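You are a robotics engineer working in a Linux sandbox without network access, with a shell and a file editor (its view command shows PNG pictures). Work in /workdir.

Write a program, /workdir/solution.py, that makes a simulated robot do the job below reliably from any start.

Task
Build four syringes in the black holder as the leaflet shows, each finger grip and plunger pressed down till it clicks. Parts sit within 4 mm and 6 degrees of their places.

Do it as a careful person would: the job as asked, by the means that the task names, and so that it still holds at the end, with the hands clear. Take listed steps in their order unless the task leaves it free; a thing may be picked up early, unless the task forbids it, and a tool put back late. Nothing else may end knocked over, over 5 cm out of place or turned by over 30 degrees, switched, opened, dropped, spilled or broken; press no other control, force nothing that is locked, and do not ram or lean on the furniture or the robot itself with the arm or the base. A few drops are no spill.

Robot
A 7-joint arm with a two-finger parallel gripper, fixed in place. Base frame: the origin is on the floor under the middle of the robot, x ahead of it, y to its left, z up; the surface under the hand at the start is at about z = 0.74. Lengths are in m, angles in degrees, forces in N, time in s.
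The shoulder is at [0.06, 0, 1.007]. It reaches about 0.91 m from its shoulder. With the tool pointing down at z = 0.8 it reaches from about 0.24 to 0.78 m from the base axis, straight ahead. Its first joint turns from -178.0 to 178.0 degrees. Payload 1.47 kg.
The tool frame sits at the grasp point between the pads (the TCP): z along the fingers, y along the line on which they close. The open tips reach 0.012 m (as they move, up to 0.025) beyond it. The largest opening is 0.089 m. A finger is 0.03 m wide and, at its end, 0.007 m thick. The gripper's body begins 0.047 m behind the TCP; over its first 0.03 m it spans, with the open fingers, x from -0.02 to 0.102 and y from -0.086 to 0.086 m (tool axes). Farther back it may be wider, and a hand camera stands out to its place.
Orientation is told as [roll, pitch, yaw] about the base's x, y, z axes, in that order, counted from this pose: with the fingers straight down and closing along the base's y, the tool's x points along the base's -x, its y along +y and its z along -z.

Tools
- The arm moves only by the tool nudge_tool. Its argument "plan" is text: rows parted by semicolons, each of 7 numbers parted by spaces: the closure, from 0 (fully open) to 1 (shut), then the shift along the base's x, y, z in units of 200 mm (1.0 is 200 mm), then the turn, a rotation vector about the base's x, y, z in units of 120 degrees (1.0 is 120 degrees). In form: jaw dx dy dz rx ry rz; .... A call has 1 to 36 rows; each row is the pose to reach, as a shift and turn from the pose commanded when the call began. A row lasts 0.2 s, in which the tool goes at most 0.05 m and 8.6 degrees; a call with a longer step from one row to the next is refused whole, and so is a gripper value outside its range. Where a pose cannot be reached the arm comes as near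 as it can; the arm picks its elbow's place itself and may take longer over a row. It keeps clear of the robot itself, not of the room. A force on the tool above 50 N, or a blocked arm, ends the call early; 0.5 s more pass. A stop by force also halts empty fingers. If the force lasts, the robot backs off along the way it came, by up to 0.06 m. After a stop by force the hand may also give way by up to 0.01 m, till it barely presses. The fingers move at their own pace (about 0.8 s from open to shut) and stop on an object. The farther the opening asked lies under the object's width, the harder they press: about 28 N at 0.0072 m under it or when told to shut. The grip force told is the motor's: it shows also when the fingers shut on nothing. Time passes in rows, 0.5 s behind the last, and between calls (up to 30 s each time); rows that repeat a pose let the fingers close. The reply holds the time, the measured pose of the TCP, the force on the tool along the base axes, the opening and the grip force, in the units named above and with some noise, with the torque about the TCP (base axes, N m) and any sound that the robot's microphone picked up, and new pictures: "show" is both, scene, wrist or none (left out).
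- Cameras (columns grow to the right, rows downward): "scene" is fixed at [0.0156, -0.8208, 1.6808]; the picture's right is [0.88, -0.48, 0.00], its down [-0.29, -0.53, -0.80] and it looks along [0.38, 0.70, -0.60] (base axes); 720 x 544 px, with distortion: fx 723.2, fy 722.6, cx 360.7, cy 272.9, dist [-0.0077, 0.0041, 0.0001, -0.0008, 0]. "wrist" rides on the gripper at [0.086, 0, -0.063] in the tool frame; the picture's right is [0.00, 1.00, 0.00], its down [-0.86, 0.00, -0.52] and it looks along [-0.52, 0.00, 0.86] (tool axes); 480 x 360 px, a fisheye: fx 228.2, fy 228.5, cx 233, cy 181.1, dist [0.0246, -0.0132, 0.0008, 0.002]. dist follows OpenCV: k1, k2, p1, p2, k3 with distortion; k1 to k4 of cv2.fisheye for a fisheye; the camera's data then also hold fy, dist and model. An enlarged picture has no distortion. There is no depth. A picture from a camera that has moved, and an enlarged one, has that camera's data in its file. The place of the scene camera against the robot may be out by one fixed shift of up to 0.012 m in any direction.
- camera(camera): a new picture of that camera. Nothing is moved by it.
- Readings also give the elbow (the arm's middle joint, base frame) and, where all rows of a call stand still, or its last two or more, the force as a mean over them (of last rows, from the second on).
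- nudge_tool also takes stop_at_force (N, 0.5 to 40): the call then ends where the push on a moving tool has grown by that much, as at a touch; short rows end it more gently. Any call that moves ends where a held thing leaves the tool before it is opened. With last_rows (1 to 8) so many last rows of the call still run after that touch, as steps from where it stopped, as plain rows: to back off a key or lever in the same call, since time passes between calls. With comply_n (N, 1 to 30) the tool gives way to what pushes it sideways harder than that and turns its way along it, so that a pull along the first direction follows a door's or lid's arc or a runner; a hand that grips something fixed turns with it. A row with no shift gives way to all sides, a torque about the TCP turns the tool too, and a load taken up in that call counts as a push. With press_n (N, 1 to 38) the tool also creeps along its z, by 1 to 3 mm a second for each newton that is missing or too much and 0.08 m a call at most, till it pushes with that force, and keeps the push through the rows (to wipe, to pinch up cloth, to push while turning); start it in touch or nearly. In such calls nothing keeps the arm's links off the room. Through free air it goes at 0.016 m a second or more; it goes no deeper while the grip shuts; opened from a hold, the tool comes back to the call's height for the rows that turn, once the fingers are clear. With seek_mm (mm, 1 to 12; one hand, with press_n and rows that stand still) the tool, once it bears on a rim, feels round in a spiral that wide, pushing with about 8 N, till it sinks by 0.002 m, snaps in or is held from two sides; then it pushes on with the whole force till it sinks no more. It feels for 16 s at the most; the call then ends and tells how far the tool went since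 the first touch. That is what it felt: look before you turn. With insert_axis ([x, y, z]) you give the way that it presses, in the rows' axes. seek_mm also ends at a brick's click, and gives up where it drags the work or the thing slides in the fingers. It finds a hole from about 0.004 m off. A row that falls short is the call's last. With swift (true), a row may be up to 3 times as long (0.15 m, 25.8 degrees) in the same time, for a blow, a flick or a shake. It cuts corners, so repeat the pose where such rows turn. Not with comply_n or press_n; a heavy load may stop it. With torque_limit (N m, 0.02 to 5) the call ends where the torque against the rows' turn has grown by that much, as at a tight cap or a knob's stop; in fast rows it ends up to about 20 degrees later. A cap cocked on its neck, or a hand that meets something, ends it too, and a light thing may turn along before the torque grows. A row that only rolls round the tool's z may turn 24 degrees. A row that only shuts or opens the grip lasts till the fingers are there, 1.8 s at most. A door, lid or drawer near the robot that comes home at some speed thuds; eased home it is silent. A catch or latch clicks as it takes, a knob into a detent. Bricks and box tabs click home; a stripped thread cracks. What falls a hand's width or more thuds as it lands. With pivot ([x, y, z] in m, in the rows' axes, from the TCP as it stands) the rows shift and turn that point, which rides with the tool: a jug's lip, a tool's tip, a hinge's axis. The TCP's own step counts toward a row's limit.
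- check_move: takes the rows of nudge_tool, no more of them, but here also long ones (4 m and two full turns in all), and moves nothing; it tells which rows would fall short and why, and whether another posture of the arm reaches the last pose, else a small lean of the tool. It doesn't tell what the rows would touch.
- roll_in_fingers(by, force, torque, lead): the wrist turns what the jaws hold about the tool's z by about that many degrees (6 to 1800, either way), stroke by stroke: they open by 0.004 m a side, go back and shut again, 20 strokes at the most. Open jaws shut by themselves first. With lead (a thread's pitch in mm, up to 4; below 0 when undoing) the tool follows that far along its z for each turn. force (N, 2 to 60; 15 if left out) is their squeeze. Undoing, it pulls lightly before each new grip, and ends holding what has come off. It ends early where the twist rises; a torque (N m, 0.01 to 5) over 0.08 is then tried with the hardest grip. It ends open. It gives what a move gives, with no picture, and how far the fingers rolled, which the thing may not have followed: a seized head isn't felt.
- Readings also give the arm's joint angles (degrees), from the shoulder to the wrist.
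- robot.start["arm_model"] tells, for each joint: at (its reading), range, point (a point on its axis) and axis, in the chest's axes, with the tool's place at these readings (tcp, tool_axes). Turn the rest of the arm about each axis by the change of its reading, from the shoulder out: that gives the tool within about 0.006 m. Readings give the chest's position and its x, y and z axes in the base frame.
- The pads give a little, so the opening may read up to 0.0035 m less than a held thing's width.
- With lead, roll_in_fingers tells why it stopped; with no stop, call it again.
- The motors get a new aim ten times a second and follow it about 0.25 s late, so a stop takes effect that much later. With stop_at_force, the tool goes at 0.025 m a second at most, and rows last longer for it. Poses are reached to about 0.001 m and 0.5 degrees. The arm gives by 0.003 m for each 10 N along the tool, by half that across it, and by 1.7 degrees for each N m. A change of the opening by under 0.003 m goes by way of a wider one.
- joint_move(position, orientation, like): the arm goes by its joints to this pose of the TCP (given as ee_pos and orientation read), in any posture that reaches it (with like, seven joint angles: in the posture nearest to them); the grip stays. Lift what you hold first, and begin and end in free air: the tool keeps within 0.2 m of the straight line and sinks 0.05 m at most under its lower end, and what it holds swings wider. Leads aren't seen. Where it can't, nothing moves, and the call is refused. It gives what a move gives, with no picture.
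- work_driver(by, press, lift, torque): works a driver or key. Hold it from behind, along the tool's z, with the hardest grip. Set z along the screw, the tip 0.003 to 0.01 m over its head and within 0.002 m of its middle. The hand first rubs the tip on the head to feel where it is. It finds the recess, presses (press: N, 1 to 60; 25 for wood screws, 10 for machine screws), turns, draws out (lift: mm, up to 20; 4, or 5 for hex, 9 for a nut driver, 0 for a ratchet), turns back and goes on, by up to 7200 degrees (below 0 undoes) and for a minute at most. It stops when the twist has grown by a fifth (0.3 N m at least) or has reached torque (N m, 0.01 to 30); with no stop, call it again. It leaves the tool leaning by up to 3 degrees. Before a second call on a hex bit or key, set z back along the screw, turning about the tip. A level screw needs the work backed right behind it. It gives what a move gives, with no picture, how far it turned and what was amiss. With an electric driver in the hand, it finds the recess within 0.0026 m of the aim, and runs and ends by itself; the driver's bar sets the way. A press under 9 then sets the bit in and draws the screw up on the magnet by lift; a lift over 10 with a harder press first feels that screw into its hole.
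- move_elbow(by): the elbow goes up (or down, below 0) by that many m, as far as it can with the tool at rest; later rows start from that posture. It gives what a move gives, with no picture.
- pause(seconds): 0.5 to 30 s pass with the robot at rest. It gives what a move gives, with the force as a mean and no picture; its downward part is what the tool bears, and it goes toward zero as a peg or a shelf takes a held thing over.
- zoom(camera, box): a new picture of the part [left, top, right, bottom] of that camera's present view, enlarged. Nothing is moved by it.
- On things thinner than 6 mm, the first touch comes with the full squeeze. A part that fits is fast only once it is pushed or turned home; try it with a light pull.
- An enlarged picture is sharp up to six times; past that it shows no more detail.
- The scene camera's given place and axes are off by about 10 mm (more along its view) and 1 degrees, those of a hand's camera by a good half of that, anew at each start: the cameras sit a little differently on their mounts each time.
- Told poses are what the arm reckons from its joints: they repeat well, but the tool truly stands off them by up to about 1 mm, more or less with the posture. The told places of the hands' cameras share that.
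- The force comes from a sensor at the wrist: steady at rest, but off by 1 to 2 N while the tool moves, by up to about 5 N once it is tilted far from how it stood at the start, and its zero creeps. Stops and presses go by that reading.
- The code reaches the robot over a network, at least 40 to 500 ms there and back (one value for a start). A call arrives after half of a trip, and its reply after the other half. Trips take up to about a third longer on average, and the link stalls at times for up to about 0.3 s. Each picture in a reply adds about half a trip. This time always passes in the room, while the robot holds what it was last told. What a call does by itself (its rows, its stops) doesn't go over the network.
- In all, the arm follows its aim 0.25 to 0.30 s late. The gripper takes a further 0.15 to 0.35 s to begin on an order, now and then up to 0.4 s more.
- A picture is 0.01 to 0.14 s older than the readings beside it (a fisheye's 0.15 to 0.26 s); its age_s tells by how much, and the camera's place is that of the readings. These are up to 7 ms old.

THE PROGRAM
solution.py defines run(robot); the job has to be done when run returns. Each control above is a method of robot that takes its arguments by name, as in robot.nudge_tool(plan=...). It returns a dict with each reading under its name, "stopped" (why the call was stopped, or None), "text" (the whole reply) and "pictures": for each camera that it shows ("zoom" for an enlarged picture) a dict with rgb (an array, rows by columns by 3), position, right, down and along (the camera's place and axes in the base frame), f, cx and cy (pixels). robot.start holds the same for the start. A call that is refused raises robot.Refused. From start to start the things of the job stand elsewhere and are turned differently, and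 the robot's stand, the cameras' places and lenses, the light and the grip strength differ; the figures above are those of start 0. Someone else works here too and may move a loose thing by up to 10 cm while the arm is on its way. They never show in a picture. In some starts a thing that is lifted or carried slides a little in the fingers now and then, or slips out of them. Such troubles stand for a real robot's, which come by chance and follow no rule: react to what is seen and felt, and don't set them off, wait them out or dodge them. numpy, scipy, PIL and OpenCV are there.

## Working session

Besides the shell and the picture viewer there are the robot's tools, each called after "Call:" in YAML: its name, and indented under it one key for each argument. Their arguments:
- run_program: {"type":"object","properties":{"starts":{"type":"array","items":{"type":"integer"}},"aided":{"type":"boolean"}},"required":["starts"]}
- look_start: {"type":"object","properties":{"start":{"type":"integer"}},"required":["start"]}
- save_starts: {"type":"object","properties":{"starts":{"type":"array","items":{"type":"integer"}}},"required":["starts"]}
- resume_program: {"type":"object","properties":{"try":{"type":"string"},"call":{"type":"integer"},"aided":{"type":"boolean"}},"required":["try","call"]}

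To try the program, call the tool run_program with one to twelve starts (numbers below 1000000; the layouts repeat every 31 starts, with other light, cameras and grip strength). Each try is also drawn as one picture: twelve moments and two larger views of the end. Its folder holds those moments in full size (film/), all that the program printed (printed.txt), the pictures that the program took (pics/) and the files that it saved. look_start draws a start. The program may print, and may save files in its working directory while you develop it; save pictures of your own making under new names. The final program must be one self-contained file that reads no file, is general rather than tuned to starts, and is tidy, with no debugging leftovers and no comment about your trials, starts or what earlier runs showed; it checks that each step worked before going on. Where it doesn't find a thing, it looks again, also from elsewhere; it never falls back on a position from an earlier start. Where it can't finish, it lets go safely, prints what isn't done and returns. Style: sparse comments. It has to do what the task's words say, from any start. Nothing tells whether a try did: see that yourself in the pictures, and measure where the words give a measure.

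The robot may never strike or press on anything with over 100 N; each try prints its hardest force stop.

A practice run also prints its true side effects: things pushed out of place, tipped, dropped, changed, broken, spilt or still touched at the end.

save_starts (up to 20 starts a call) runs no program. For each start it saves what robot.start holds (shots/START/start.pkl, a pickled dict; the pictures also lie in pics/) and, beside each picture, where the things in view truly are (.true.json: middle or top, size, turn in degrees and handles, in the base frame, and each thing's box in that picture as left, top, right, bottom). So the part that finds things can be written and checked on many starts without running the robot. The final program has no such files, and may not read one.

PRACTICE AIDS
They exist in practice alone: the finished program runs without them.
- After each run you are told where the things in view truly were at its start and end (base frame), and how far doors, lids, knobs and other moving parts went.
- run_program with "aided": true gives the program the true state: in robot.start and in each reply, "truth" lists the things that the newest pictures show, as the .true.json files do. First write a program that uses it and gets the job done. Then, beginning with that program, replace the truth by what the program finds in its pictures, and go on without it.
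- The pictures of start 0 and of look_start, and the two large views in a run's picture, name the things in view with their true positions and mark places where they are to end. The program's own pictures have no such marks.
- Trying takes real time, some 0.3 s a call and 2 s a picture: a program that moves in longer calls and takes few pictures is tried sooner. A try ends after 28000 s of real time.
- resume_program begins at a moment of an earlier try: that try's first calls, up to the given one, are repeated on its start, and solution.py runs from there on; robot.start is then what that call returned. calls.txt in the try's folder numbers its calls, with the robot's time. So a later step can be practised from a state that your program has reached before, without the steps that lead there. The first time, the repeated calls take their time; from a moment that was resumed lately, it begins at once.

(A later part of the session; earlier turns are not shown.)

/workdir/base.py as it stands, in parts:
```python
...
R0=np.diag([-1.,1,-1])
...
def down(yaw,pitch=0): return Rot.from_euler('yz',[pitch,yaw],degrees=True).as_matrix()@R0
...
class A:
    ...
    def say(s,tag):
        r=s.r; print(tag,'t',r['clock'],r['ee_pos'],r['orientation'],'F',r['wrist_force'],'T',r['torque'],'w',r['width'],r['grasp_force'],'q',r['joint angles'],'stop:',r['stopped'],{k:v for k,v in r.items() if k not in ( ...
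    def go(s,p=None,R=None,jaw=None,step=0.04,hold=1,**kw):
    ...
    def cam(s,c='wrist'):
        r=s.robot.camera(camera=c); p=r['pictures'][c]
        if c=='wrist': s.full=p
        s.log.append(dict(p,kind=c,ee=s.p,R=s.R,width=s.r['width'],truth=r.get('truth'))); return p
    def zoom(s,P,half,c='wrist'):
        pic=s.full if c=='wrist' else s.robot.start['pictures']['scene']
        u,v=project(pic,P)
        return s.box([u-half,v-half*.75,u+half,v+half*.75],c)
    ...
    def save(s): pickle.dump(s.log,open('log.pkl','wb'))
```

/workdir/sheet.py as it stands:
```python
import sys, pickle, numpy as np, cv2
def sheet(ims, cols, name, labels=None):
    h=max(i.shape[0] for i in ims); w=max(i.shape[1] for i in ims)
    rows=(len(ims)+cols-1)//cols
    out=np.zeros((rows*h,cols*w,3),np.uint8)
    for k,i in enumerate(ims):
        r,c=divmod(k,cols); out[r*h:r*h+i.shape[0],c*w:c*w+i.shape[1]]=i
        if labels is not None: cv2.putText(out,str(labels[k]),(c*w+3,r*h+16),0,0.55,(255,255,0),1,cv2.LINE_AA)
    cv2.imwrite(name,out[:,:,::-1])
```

View /workdir/v/a.png

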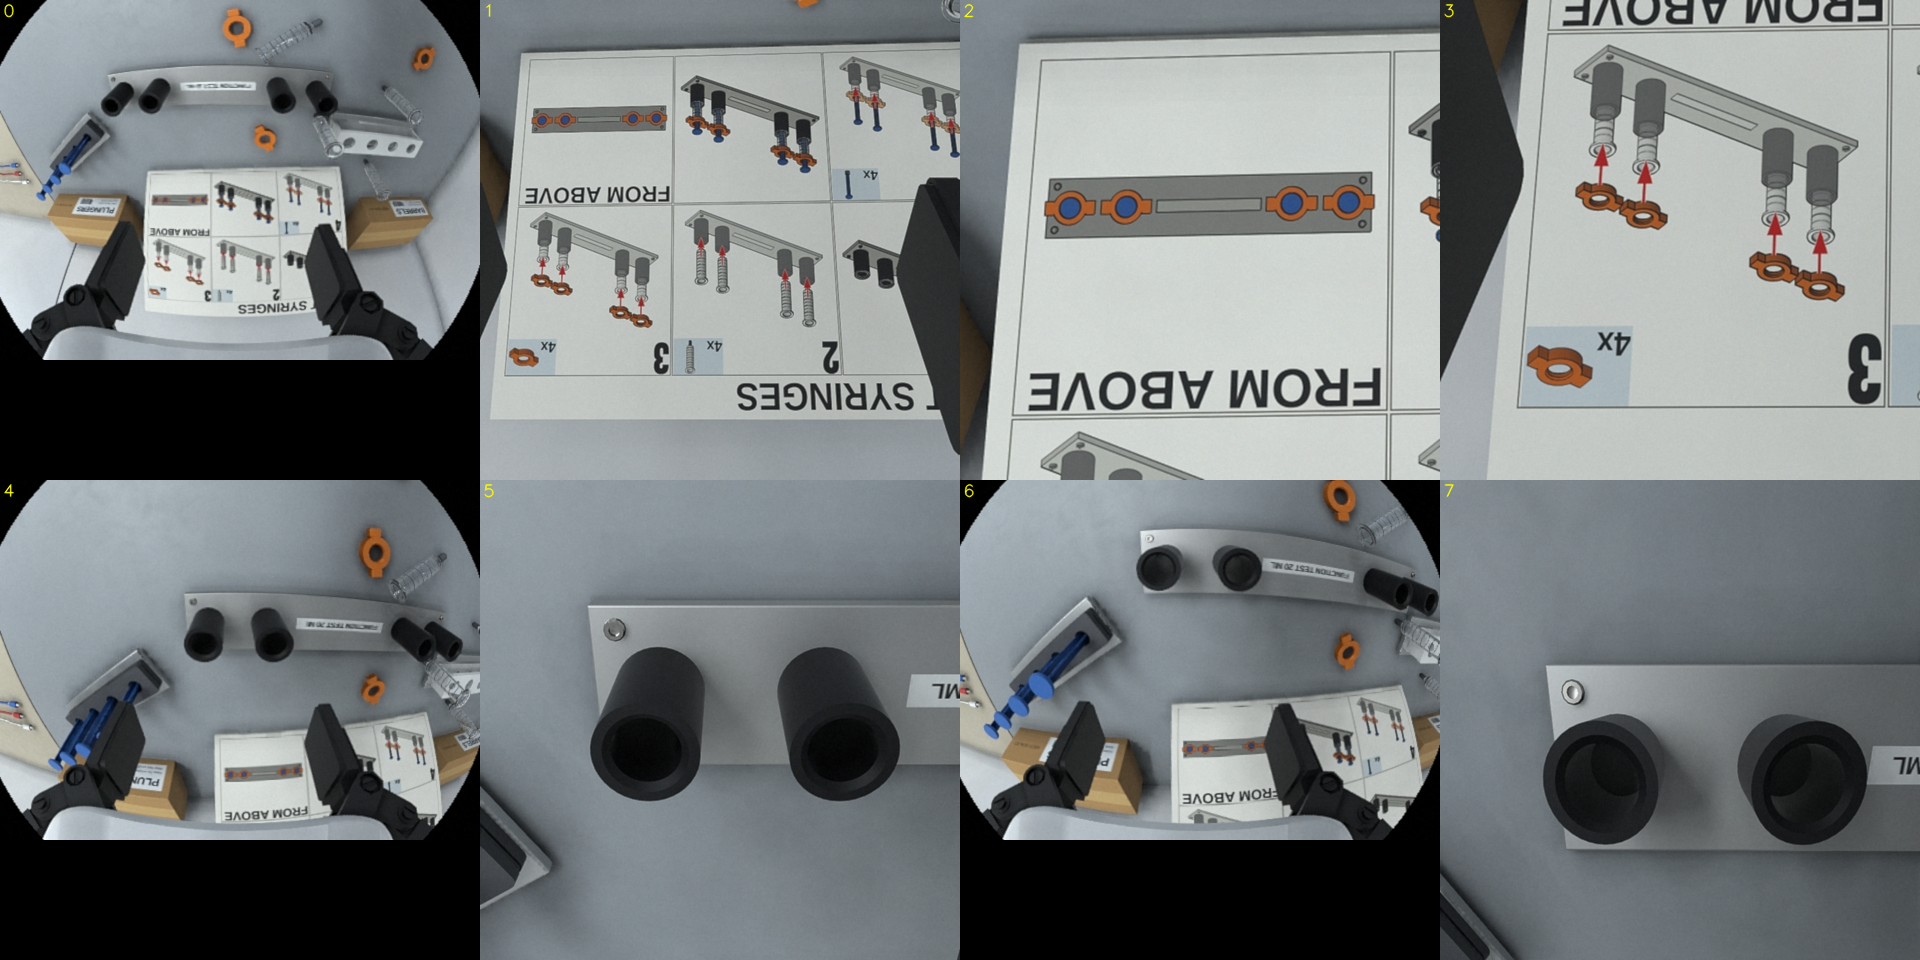

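View /workdir/v/b.png

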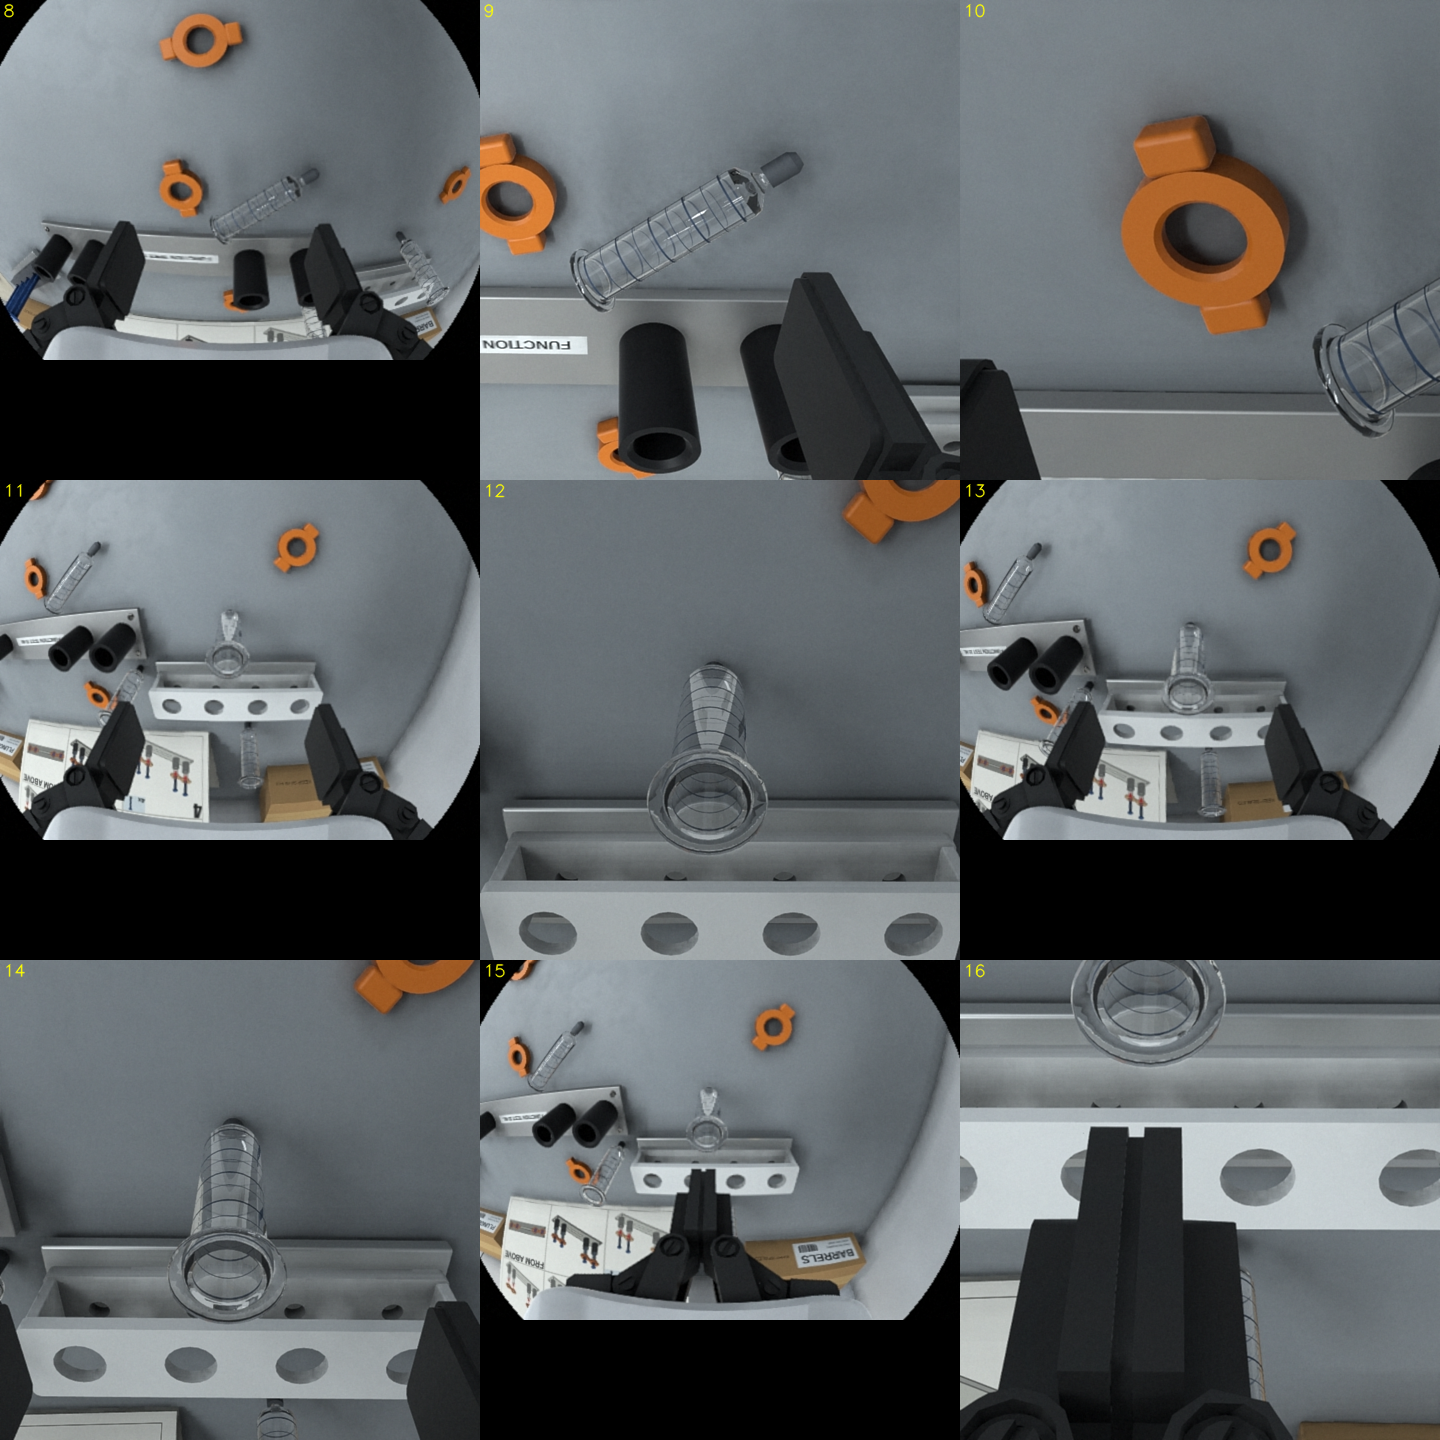

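```bash
cd /workdir; cat >> base.py <<'EOF'
class Kin:
    def __init__(s,start):
        m=start['arm_model']; s.q0=np.radians(m['at']); s.lim=np.radians(m['range'])
        ax=np.array(start['chest axes']).T; o=np.array(start['chest position'])
        s.pt=np.array(m['point'])@ax.T+o; s.ax=np.array(m['axis'])@ax.T; s.ax/=np.linalg.norm(s.ax,axis=1)[:,None]
        s.tcp=ax@m['tcp']+o; s.R=ax@np.array(m['tool_axes']).T
    def fk(s,q):
        R=np.eye(3); t=np.zeros(3); P=[];Ax=[]
        for i in range(7):
            P.append(R@s.pt[i]+t); Ax.append(R@s.ax[i])
            Q=cv2.Rodrigues(s.ax[i]*(q[i]-s.q0[i]))[0]
            t=t+R@(s.pt[i]-Q@s.pt[i]); R=R@Q
        return R@s.tcp+t,R@s.R,np.array(P),np.array(Ax)
    def ik(s,p,R,q,n=60):
        q=np.array(q,float)
        for _ in range(n):
            t,M,P,Ax=s.fk(q)
            e=np.r_[p-t,0.3*cv2.Rodrigues(R@M.T)[0].ravel()]
            if np.abs(e).max()<1e-4: return q
            J=np.r_[np.cross(Ax,t-P).T,0.3*Ax.T]
            d=J.T@np.linalg.solve(J@J.T+1e-4*np.eye(6),e)
            q=np.clip(q+d*min(1,0.4/np.abs(d).max()),s.lim[:,0]+.05,s.lim[:,1]-.05)
def jm(a,p,R):
    k=Kin(a.robot.start); p=np.array(p,float)
    az=np.degrees(np.arctan2(p[1],p[0]-.06)); yaw=np.degrees(np.arctan2(R[1,1],R[0,1]))-90
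    q7=(az-yaw-180+180)%360-180
    q=k.ik(p,R,np.radians([az,0,0,110,0,70,np.clip(q7,-170,170)]))
    print('ik',None if q is None else np.degrees(q).round(1))
    try:
        a.r=a.robot.joint_move(position=list(map(float,p)),orientation=list(map(float,Rot.from_matrix(R@R0.T).as_euler('xyz',degrees=True))),**({} if q is None else dict(like=list(map(float,np.degrees(q))))))
    except a.robot.Refused as e: print('REFUSED',e)
    a.say('jm')
def settle(a,t=0.5):
    a.r=a.robot.pause(seconds=t); a.say('pause')
def lookpose(T,dist,yaw,tilt=0):
    R=down(yaw,tilt); C=np.array(T)-dist*(R@[-.52,0,.854]); return C-R@[.086,0,-.063],R
EOF
cat base.py > solution.py; cat >> solution.py <<'EOF'
def run(robot):
    a=A(robot)
    a.go([0.43,0.32,1.05])
    def views(T,lst,half):
        for dist,yaw,tilt in lst:
            p,R=lookpose(T,dist,yaw,tilt); up=np.array([p[0],p[1],max(p[2],1.0)])
            jm(a,up,R); a.go(p,R); settle(a); settle(a); a.full=a.cam() if a.full is None or True else a.full
            a.zoom(T,min(200,228*half/dist)); a.go(up,R)
    views([0.53,-0.078,0.785],[(.22,60,0),(.22,120,0),(.22,180,0),(.22,270,0),(.3,300,0),(.22,90,25),(.25,270,-25),(.25,40,-25)],.07)
    views([0.32,0.109,0.745],[(.18,90,0),(.18,180,0),(.18,270,0),(.2,200,-30),(.2,180,25)],.04)
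    views([0.626,-0.22,0.82],[(.22,40,0),(.22,130,0),(.22,260,0),(.22,40,-20)],.08)
    views([0.454,0.164,0.752],[(.25,128,25),(.25,308,0),(.25,218,0),(.25,60,0)],.06)
    views([0.515,0.351,0.8],[(.22,90,-10),(.22,270,-20),(.22,330,-30),(.22,180,0)],.06)
    for yaw in (62,152):
        jm(a,[0.45,-0.2,1.0],down(yaw))
        for jaw in (0,0.5,1):
            a.go(jaw=jaw,hold=6); a.zoom([0.45,-0.2,1.1],130,'scene'); a.zoom([0.45,-0.2,1.02],60,'scene')
            if yaw==62: a.cam()
    a.save()
EOF
```

```text
(no output)
```

Call:
run_program:
  starts: [0]

```text
start 0: the program ran to its end; ended at 232 s after 199 calls; force stops 0; side effects: none; picture: runs/004_start0/film.png
truly, at the start (base frame, m): glass barrel middle [0.515, 0.351, 0.793], turned 159.0 degrees; glass barrel middle [0.588, 0.23, 0.793], turned -63.0 degrees; glass barrel middle [0.689, 0.377, 0.793], turned 24.0 degrees; glass barrel middle [0.454, 0.164, 0.752], turned 38.0 degrees; finger grip middle [0.446, 0.086, 0.745], turned 12.0 degrees; plunger middle [0.613, -0.199, 0.807], turned -58.0 degrees; finger grip middle [0.438, 0.42, 0.745], turned 143.0 degrees; plunger middle [0.64, -0.242, 0.807], turned -38.0 degrees; finger grip middle [0.32, 0.109, 0.745], turned -79.0 degrees; plunger middle [0.666, -0.284, 0.807], turned -18.0 degrees; finger grip middle [0.642, 0.142, 0.745], turned 28.0 degrees; plunger middle [0.692, -0.327, 0.807], turned 2.0 degrees; barrel stand middle [0.608, 0.358, 0.767], turned 0.0 degrees
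truly, at the end (base frame, m): glass barrel middle [0.515, 0.351, 0.793], turned 159.0 degrees; glass barrel middle [0.588, 0.23, 0.793], turned -63.0 degrees; glass barrel middle [0.689, 0.377, 0.793], turned 24.0 degrees; glass barrel middle [0.454, 0.164, 0.752], turned 38.0 degrees; finger grip middle [0.446, 0.086, 0.745], turned 12.0 degrees; plunger middle [0.613, -0.199, 0.807], turned -58.0 degrees; finger grip middle [0.438, 0.42, 0.745], turned 143.0 degrees; plunger middle [0.64, -0.242, 0.807], turned -38.0 degrees; finger grip middle [0.32, 0.109, 0.745], turned -79.0 degrees; plunger middle [0.666, -0.284, 0.807], turned -18.0 degrees; finger grip middle [0.642, 0.142, 0.745], turned 28.0 degrees; plunger middle [0.692, -0.327, 0.807], turned 2.0 degrees; plunger stand middle [0.653, -0.263, 0.755], turned 32.0 degrees
, -0.35, -0.14], "joints allow a turn about the tool's z of": [170.0, -170.0]}
zoom 59 [295. 181. 555. 376.] 2.77 times; it has an f, cx and cy of its own {'position': array([ 0.0156, -0.8208,  1.6808]), 'right': array([ 0.8782, -0.4783,  0.    ]), 'down': array([-0.2894, -0.5313, -0.7962]), 'along': array([ 0.3808,  0.6993, -0.605 ]), 'f': 2000.5, 'cx': 181.6, 'cy': 257.6, 'age_s': 0.03}
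zoom 60 [362. 279. 482. 369.] 6.00 times; it has an f, cx and cy of its own {'position': array([ 0.0156, -0.8208,  1.6808]), 'right': array([ 0.8782, -0.4783,  0.    ]), 'down': array([-0.2894, -0.5313, -0.7962]), 'along': array([ 0.3808,  0.6993, -0.605 ]), 'f': 4336.9, 'cx': -7.9, 'cy': -33.8, 'age_s': 0.054}
go None t 228.4 [0.45, -0.2001, 1.0005] [0.2, 0.0, 152.2] F [-0.2, -0.5, -0.3] T [0.07, -0.03, -0.01] w 0.0449 0.1 q [-20.6, -7.1, -6.2, 119.2, -1.0, 67.9, 1.4] stop: None {'mean force': [-0.13, -0.47, -0.25], "joints allow a turn about the tool's z of": [170.0, -170.0]}
zoom 61 [295. 181. 555. 376.] 2.77 times; it has an f, cx and cy of its own {'position': array([ 0.0156, -0.8208,  1.6808]), 'right': array([ 0.8782, -0.4783,  0.    ]), 'down': array([-0.2894, -0.5313, -0.7962]), 'along': array([ 0.3808,  0.6993, -0.605 ]), 'f': 2000.5, 'cx': 181.6, 'cy': 257.6, 'age_s': 0.026}
zoom 62 [362. 279. 482. 369.] 6.00 times; it has an f, cx and cy of its own {'position': array([ 0.0156, -0.8208,  1.6808]), 'right': array([ 0.8782, -0.4783,  0.    ]), 'down': array([-0.2894, -0.5313, -0.7962]), 'along': array([ 0.3808,  0.6993, -0.605 ]), 'f': 4336.9, 'cx': -7.9, 'cy': -33.8, 'age_s': 0.04}
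go None t 231.3 [0.45, -0.2001, 1.0005] [0.2, 0.0, 152.2] F [-0.2, -0.3, -0.2] T [0.06, -0.02, -0.02] w 0.0 22.8 q [-20.6, -7.1, -6.2, 119.2, -1.0, 67.9, 1.4] stop: None {'mean force': [-0.12, -0.46, -0.25], "joints allow a turn about the tool's z of": [170.0, -170.0]}
zoom 63 [295. 181. 555. 376.] 2.77 times; it has an f, cx and cy of its own {'position': array([ 0.0156, -0.8208,  1.6808]), 'right': array([ 0.8782, -0.4783,  0.    ]), 'down': array([-0.2894, -0.5313, -0.7962]), 'along': array([ 0.3808,  0.6993, -0.605 ]), 'f': 2000.5, 'cx': 181.6, 'cy': 257.6, 'age_s': 0.045}
zoom 64 [362. 279. 482. 369.] 6.00 times; it has an f, cx and cy of its own {'position': array([ 0.0156, -0.8208,  1.6808]), 'right': array([ 0.8782, -0.4783,  0.    ]), 'down': array([-0.2894, -0.5313, -0.7962]), 'along': array([ 0.3808,  0.6993, -0.605 ]), 'f': 4336.9, 'cx': -7.9, 'cy': -33.8, 'age_s': 0.045}
```

```bash
cd /workdir; grep -v ^zoom runs/004_start0/printed.txt | sed -e 's/ F .* q / q /' -e 's/stop: None.*//' | cut -c1-170 | head -40; grep -c REFUSED runs/004_start0/printed.txt; python3 -c "
from sheet import *
L=pickle.load(open('runs/004_start0/log.pkl','rb'))
Z=[i for i,l in enumerate(L) if l['kind']=='wristzoom']
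sheet([cv2.resize(L[i]['rgb'],None,fx=.7,fy=.7,interpolation=cv2.INTER_AREA) for i in Z],5,'v/a.png',Z)
Z=[i for i,l in enumerate(L) if l['kind']=='scenezoom']
sheet([L[i]['rgb'][:,130:590] for i in Z[:2]+Z[3:4]+Z[5:8]+Z[9:10]+Z[11:]],4,'v/b.png',Z[:2]+Z[3:4]+Z[5:8]+Z[9:10]+Z[11:])
"
```

```text
go [0.43 0.32 1.05] t 1.0 [0.4296, 0.3196, 1.0499] [0.0, -0.1, 0.1] q [38.6, 1.7, 2.4, 101.3, -0.2, 76.9, -139.1] 
ik [-12.7  -1.7  -0.  113.3   0.   68.3 107.3]
jm t 6.6 [0.516, -0.1032, 1.0001] [0.2, -0.2, 60.0] q [7.8, -1.5, -20.5, 113.1, -0.4, 68.5, 107.5] 
go [ 0.5158 -0.1026  0.9099] t 8.0 [0.5154, -0.102, 0.9093] [0.0, 0.2, 60.1] q [7.3, 3.5, -20.1, 123.0, 1.2, 53.8, 106.4] 
pause t 9.1 [0.5154, -0.102, 0.9097] [-0.1, 0.2, 60.1] q [7.3, 3.4, -20.1, 123.0, 1.2, 53.8, 106.4] 
pause t 10.2 [0.5154, -0.102, 0.9097] [-0.1, 0.2, 60.1] q [7.3, 3.4, -20.1, 123.0, 1.2, 53.8, 106.4] 
go [ 0.5158 -0.1026  1.    ] t 11.7 [0.5159, -0.1024, 1.0003] [-0.1, 0.2, 60.1] q [7.3, -1.7, -19.6, 113.3, -0.9, 68.3, 107.9] 
ik [-12.    3.7  -0.  107.2   0.   69.2  48. ]
jm t 13.7 [0.5446, -0.1025, 0.9994] [-0.1, 0.0, 120.1] q [-12.6, 3.7, 0.7, 107.2, 0.0, 69.0, 48.0] 
go [ 0.5442 -0.1026  0.9099] t 15.1 [0.5438, -0.1029, 0.9105] [-0.2, 0.0, 119.9] q [-12.4, 8.0, 0.3, 116.9, 0.1, 54.9, 48.0] 
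pause t 16.2 [0.5438, -0.1029, 0.9107] [-0.2, 0.0, 120.0] q [-12.4, 8.0, 0.3, 116.9, 0.1, 54.9, 48.0] 
pause t 17.4 [0.5438, -0.1029, 0.9107] [-0.2, 0.0, 120.0] q [-12.4, 8.0, 0.3, 116.9, 0.1, 54.9, 48.0] 
go [ 0.5442 -0.1026  1.    ] t 19.0 [0.5441, -0.1022, 1.0005] [0.3, 0.1, 119.9] q [-12.0, 3.8, 0.2, 106.9, -0.3, 69.5, 48.4] 
ik [ -8.9   5.5  -0.  104.9   0.   69.6  -8.9]
jm t 20.9 [0.5584, -0.0778, 1.0] [0.0, -0.1, -179.9] q [-11.9, 5.6, 3.2, 104.8, -0.4, 69.7, -8.7] 
go [ 0.5584 -0.078   0.9099] t 22.3 [0.5588, -0.0779, 0.9102] [0.0, -0.1, -180.0] q [-11.7, 10.1, 2.9, 114.3, -0.6, 55.7, -8.4] 
pause t 23.4 [0.5588, -0.078, 0.9105] [0.0, -0.1, -180.0] q [-11.7, 10.0, 2.9, 114.3, -0.6, 55.7, -8.4] 
pause t 24.4 [0.5588, -0.078, 0.9104] [0.0, -0.1, -180.0] q [-11.7, 10.0, 2.9, 114.3, -0.6, 55.7, -8.4] 
go [ 0.5584 -0.078   1.    ] t 26.0 [0.5575, -0.0778, 0.9993] [0.1, 0.2, -180.0] q [-11.6, 5.2, 2.8, 105.4, -0.3, 69.2, -8.7] 
ik [ -6.   -0.6   0.  112.1   0.   68.5 -96. ]
jm t 28.5 [0.5299, -0.0494, 0.9999] [0.1, 0.1, -90.1] q [-11.3, -0.6, 5.2, 112.2, 0.1, 68.3, -96.0] 
go [ 0.53   -0.0496  0.9099] t 29.9 [0.53, -0.0498, 0.9102] [0.1, -0.1, -89.7] q [-11.0, 4.1, 5.0, 121.9, -0.5, 53.9, -96.0] 
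pause t 31.0 [0.53, -0.0498, 0.9102] [0.1, -0.1, -89.7] q [-11.0, 4.1, 5.1, 121.9, -0.5, 53.9, -95.9] 
pause t 32.0 [0.53, -0.0498, 0.9102] [0.1, -0.1, -89.7] q [-11.0, 4.1, 5.1, 121.9, -0.5, 53.9, -95.9] 
go [ 0.53   -0.0496  1.    ] t 33.6 [0.53, -0.0499, 1.0004] [-0.2, -0.1, -90.2] q [-10.9, -0.5, 4.8, 111.9, -0.1, 68.7, -95.8] 
ik [  -2.3   -7.7    0.   119.9    0.    67.8 -122.3]
jm t 34.9 [0.4946, -0.0173, 1.0002] [-0.1, -0.2, -59.9] q [-8.1, -7.8, 5.6, 119.9, 0.6, 67.8, -122.9] 
go [ 0.495  -0.0174  0.9782] t 36.1 [0.4956, -0.0175, 0.9783] [0.1, 0.3, -60.0] q [-8.1, -6.7, 5.4, 122.4, 1.0, 64.4, -123.1] 
pause t 37.1 [0.4955, -0.0174, 0.9783] [0.1, 0.3, -60.0] q [-8.1, -6.7, 5.4, 122.4, 1.0, 64.4, -123.1] 
pause t 38.2 [0.4955, -0.0174, 0.9783] [0.1, 0.3, -60.0] q [-8.1, -6.7, 5.4, 122.4, 1.0, 64.4, -123.1] 
go [ 0.495  -0.0174  1.    ] t 39.4 [0.4946, -0.0173, 1.0] [0.2, -0.1, -60.0] q [-8.0, -8.0, 5.4, 120.2, 0.9, 67.5, -123.0] 
ik [ -0.7   0.2   5.8 113.7 -26.5  70.6 105.1]
jm t 44.6 [0.5298, -0.0508, 0.9997] [0.2, 24.8, 90.1] q [-10.1, 0.3, 15.2, 113.5, -26.4, 70.7, 104.9] 
go [ 0.53   -0.051   0.9102] t 46.0 [0.5298, -0.051, 0.9099] [-0.1, 25.1, 90.1] q [-9.8, 5.9, 14.3, 121.8, -31.5, 58.6, 112.5] 
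pause t 47.1 [0.5299, -0.051, 0.9103] [-0.1, 25.0, 90.0] q [-9.8, 5.9, 14.3, 121.8, -31.4, 58.6, 112.5] 
pause t 48.1 [0.5299, -0.051, 0.9102] [-0.1, 25.0, 90.0] q [-9.8, 5.9, 14.3, 121.8, -31.4, 58.6, 112.5] 
go [ 0.53  -0.051  1.   ] t 49.7 [0.5302, -0.0509, 1.0005] [-0.1, 25.1, 90.0] q [-9.3, 0.2, 14.4, 113.7, -26.6, 70.5, 105.1] 
ik [  8.9   2.9   5.8 109.9 -25.3  75.5 -67.1]
jm t 53.9 [0.5301, 0.0256, 1.0] [-0.1, -25.2, -90.1] q [-4.5, 3.3, 19.6, 109.6, -26.2, 76.1, -66.4] 
go [0.53   0.0255 0.9028] t 55.3 [0.5299, 0.0257, 0.9031] [0.0, -24.8, -89.8] q [-4.3, 9.0, 18.6, 118.7, -30.6, 62.9, -59.4] 
1
```

View /workdir/v/a.png

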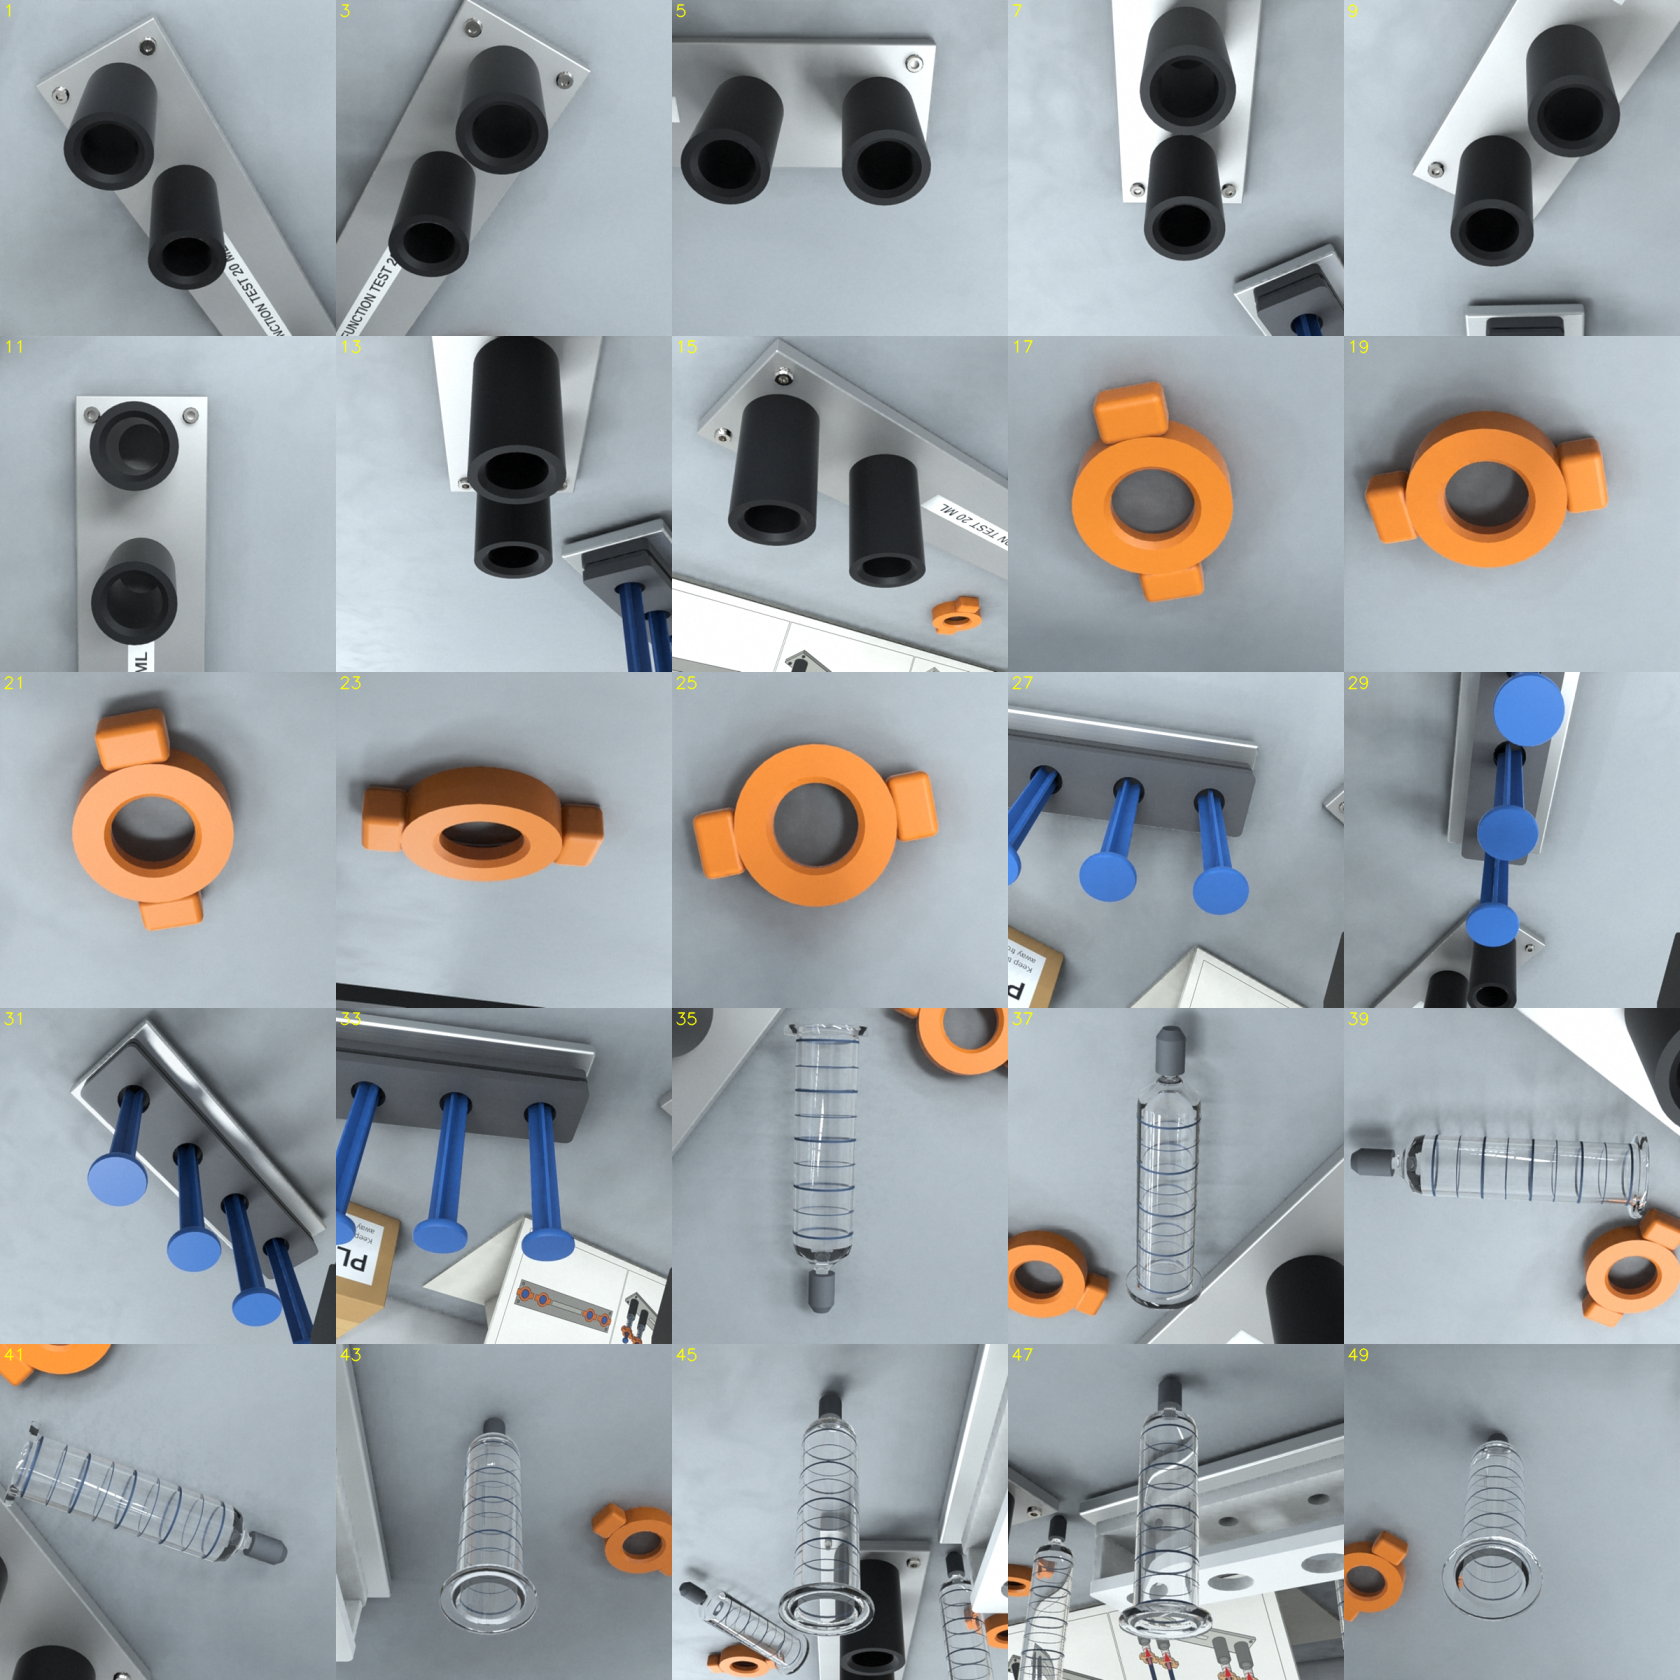

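View /workdir/v/b.png

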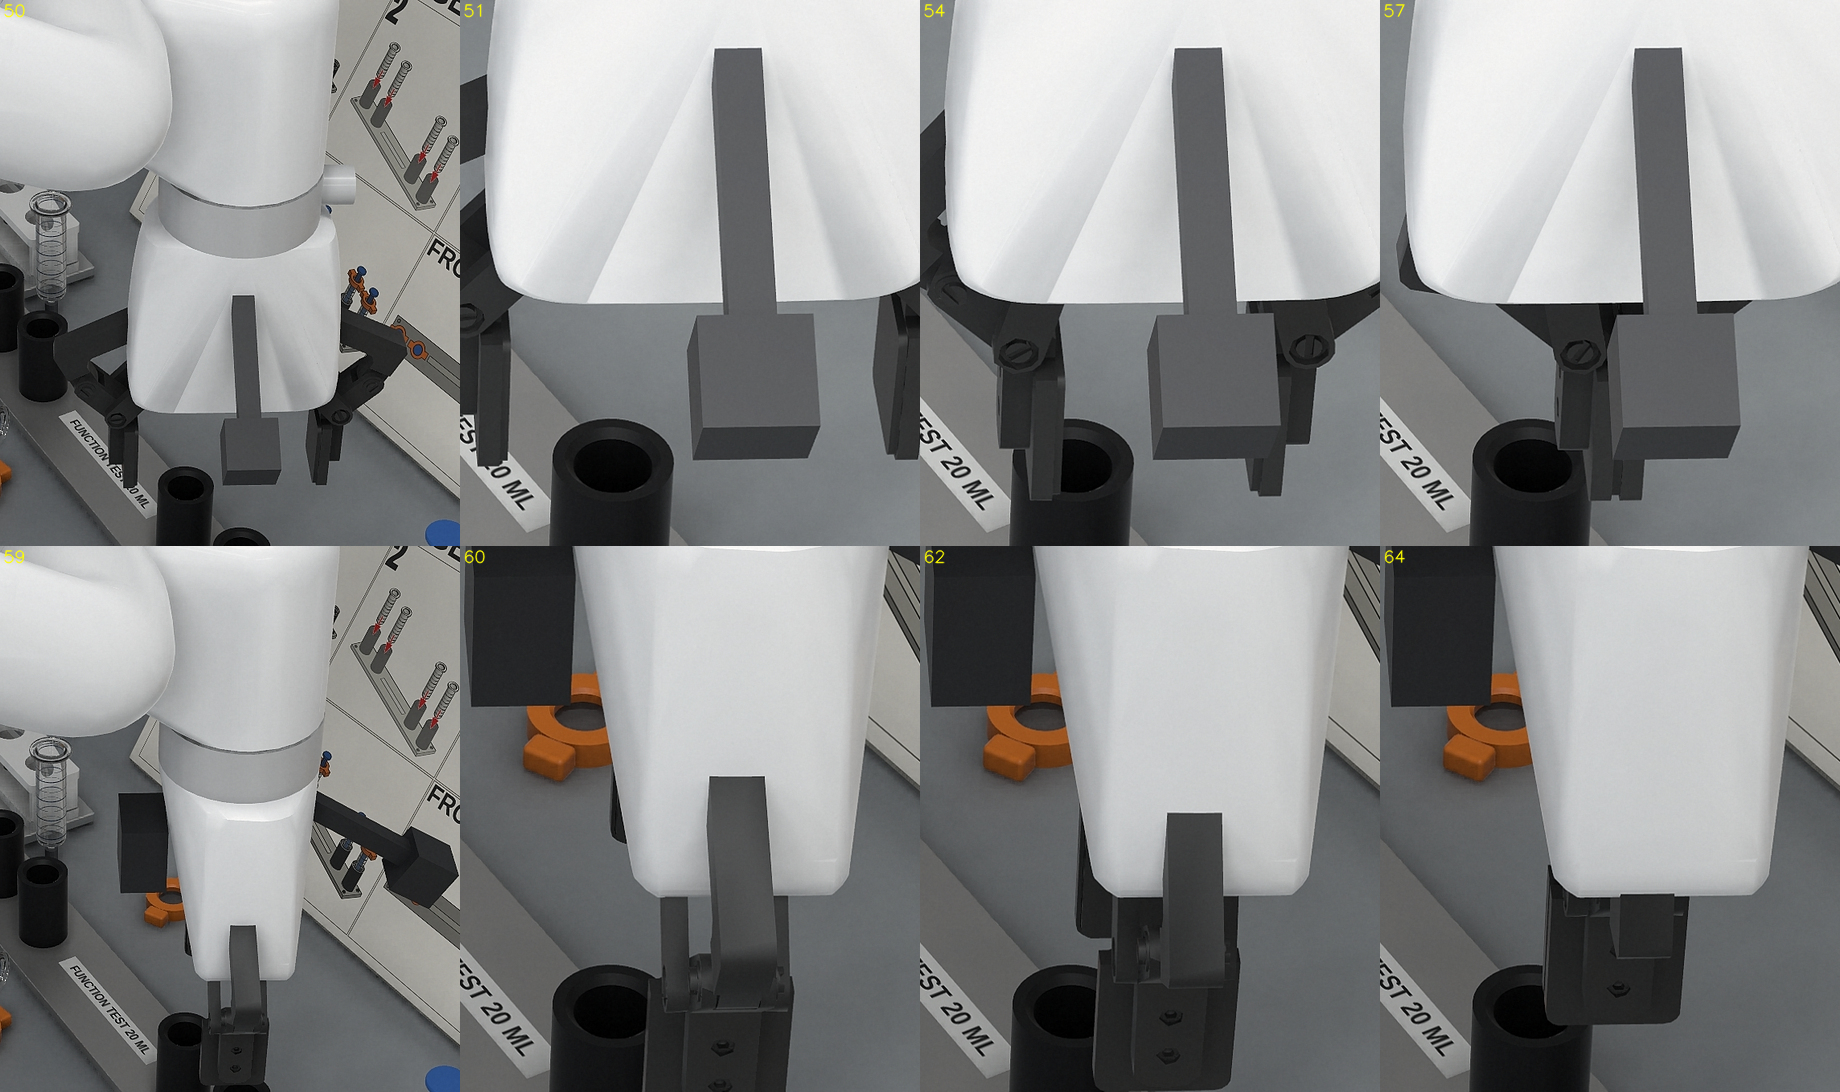

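```bash
cd /workdir; grep REFUSED -B1 -A1 runs/004_start0/printed.txt | cut -c1-300; cat > dev1.py <<'EOF'
import numpy as np, cv2, pickle
from scipy.optimize import least_squares
from scipy.ndimage import map_coordinates, gaussian_filter1d
from sheet import sheet
L=pickle.load(open('runs/004_start0/log.pkl','rb'))
def rv(w): return cv2.Rodrigues(np.array(w,float))[0]
def proj(l,P,h):
    R=np.array([l['right'],l['down'],l['along']]).T
    d=((P-l['position'])@R-h[:3])@rv(h[3:6])
    return d[:,:2]/d[:,2:]*l['f']*(1+h[6])+[l['cx'],l['cy']]
A=np.linspace(0,2*np.pi,64,endpoint=False)
def circ(r,z,c=(0,0)): return np.c_[c[0]+r*np.cos(A),c[1]+r*np.sin(A),z+0*A]
def rbox(lo,hi,r):
    D=np.array([[x,y,z] for x in(-1,0,1) for y in(-1,0,1) for z in(-1,0,1) if x or y or z],float); D/=np.linalg.norm(D,axis=1)[:,None]
    C=np.array([[x,y,z] for x in(lo[0]+r,hi[0]-r) for y in(lo[1]+r,hi[1]-r) for z in(lo[2]+r,hi[2]-r)])
    return (C[:,None]+r*D).reshape(-1,3)
def sig(l,kind):
    I=l['rgb'].astype(float)
    s={'black':lambda:-I.mean(2),'orange':lambda:I[...,0]-I[...,2],'blue':lambda:I[...,2]-I[...,0]}[kind]()
    return cv2.GaussianBlur(s,(0,0),.7)
def measure(l,parts,h,kind,rng,use=None):
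    S=sig(l,kind); U=[proj(l,p,h) for p in parts]; H=[cv2.convexHull(u.astype('f4'),returnPoints=False)[:,0] for u in U]
    out=[];off=0
    for k,(u,hl) in enumerate(zip(U,H)):
        if use is None or k in use:
          for i,j in zip(hl,np.roll(hl,-1)):
            e=u[j]-u[i]; n=np.array([e[1],-e[0]])/np.linalg.norm(e)
            if n@(u[i]-u.mean(0))<0: n=-n
            m=int(max(1,np.linalg.norm(e)//5))
            for lam in (np.arange(m)+.5)/m:
                p=u[i]+lam*e
                if p.min()<rng+2 or p.max()>478-rng: continue
                if any(cv2.pointPolygonTest(U[o][H[o]].astype('f4'),tuple(p),True)>-4 for o in range(len(U)) if o!=k): continue
                t=np.arange(-rng,rng+.1,.5); q=p+t[:,None]*n
                g=-np.gradient(map_coordinates(S,q.T[::-1],order=1)); b=g[1:-1].argmax()+1
                if g[b]<2: continue
                d=t[b]+.25*np.clip((g[b-1]-g[b+1])/(g[b-1]-2*g[b]+g[b+1]-1e-9),-1,1)
                out.append((off+i,off+j,lam,*n,*(p+d*n)))
        off+=len(u)
    return np.array(out)
def res(l,parts,h,m):
    u=proj(l,np.vstack(parts),h); lam=m[:,2:3]
    return (((1-lam)*u[m[:,0].astype(int)]+lam*u[m[:,1].astype(int)]-m[:,5:7])*m[:,3:5]).sum(1)
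def sock(x): return [np.r_[circ(x[4],x[5],c),circ(x[4],x[6],c)] for c in (x[0:2],x[2:4])]
def grip(x):
    parts=[np.r_[circ(x[4],0),circ(x[4],x[5])],rbox([x[4]-.001,-x[7],x[8]],[x[6],x[7],x[9]],.0015),rbox([-x[6],-x[7],x[8]],[-x[4]+.001,x[7],x[9]],.0015)]
    return [p@rv([0,0,x[3]]).T+x[:3] for p in parts]
if __name__=='__main__':
    x=np.r_[np.zeros(7),.53,-.11,.53,-.045,.018,.747,.80, .32,.109,.74,np.radians(-79),.0195,.01,.029,.008,0,.01]
    VS=[1,3,5,7,9,11,13,15]; VG=[17,19,21,23,25]
    for rng in (40,30,20,12,8,4,3,3):
        MS=[measure(L[i],sock(x[7:14]),x[:7],'black',rng) for i in VS]; MG=[measure(L[i],grip(x[14:]),x[:7],'orange',rng) for i in VG]
        def f(x): return np.concatenate([res(L[i],sock(x[7:14]),x[:7],m) for i,m in zip(VS,MS)]+[res(L[i],grip(x[14:]),x[:7],m) for i,m in zip(VG,MG)])
        x=least_squares(f,x,loss='soft_l1',f_scale=rng/6,x_scale=.001).x
    print(np.round(x[:7]*1000,2),'\n',np.round(x[7:14]*1000,2),'\n',np.round(x[14:]*1000,2))
    for i,m in zip(VS,MS): r=res(L[i],sock(x[7:14]),x[:7],m); print(i,len(r),np.abs(r).mean().round(2),(np.linalg.lstsq(m[:,3:5],r)[0]*.22/L[i]['f']*1000).round(2))
    for i,m in zip(VG,MG): r=res(L[i],grip(x[14:]),x[:7],m); print(i,len(r),np.abs(r).mean().round(2),(np.linalg.lstsq(m[:,3:5],r)[0]*.18/L[i]['f']*1000).round(2))
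    np.save('h0.npy',x)
EOF
python3 dev1.py
```

```text
ik None
REFUSED it found no way there; nothing moved
jm t 183.5 [0.515, 0.3015, 0.9998] [0.0, -10.2, 90.3] F [0.2, 0.4, -0.1] T [-0.05, 0.03, 0.01] w 0.0888 0.0 q [31.1, 9.5, -1.0, 101.5, 10.0, 64.2, 115.8] stop: None {"joints allow a turn about the tool's z of": [60.0, -290.0]}
[ 5.15  2.16 -2.21 -0.21 -2.56 -5.11 -4.64] 
 [ 538.66 -101.03  538.78  -35.94   17.94  747.66  803.92] 
 [ 3.21130e+02  1.10360e+02  7.39930e+02 -1.37508e+03  1.95300e+01
  9.93000e+00  2.89300e+01  7.80000e+00  1.30000e-01  9.79000e+00]
1 198 0.32 [0.08 0.08]
3 186 0.28 [-0.    0.07]
5 195 0.29 [ 0.05 -0.13]
7 177 0.23 [ 0.08 -0.03]
9 198 0.51 [ 0.04 -0.21]
11 146 0.66 [ 0.07 -0.29]
13 164 0.54 [-0.15  0.04]
15 240 0.32 [-0.08  0.1 ]
17 145 0.51 [-0.05  0.01]
19 171 1.51 [ 0.13 -0.33]
21 144 0.57 [ 0.02 -0.07]
23 148 0.71 [0.15 0.09]
25 170 2.14 [-0.22  0.41]
```

```bash
cd /workdir; cat > dev2.py <<'EOF'
from dev1 import *
h=np.load('h0.npy')[:7]
def rect(l,o,a,s0,s1,w,res=.0001):
    a=np.array(a,float); a/=np.linalg.norm(a); b=np.cross(a,o+a*(s0+s1)/2-l['position']); b/=np.linalg.norm(b)
    S,T=np.meshgrid(np.arange(s0,s1,res),np.arange(-w,w,res))
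    u=proj(l,o+S.reshape(-1,1)*a+T.reshape(-1,1)*b,h).reshape(*S.shape,2).astype('f4')
    im=cv2.remap(l['rgb'],u,None,cv2.INTER_CUBIC)
    for k in range(int(s0*200),int(s1*200)+1):
        x=int(round((k/200-s0)/res)); cv2.line(im,(x,0),(x,12 if k%2 else 22),(255,0,0),1)
        if k%2==0: cv2.putText(im,str(k*5),(x+2,34),0,.45,(255,0,0))
    for k in range(-int(w*200),int(w*200)+1):
        y=int(round((k/200+w)/res)); cv2.line(im,(0,y),(12 if k else 30,y),(255,0,0),1)
    return im
if __name__=='__main__':
    t=np.radians(38); a=np.array([np.cos(t),np.sin(t),0]); a=-a if 0 else a
    a=np.array([.62,-.78,.05]); c=np.array([.455,.165,.752]); a/=np.linalg.norm(a)
    ims=[rect(L[i],c-.0535*a,a,-.01,.12,.02) for i in (35,39)]
    ims+=[rect(L[i],np.array([.516,.352,.74]),[0,0,1],-.01,.12,.02) for i in (45,)]
    ims+=[rect(L[33],np.array([.6135,-.198,.752]),[0,0,1],-.01,.12,.02)]
    sheet(ims,1,'v/a.png')
EOF
python3 dev2.py
```

```text
(no output)
```

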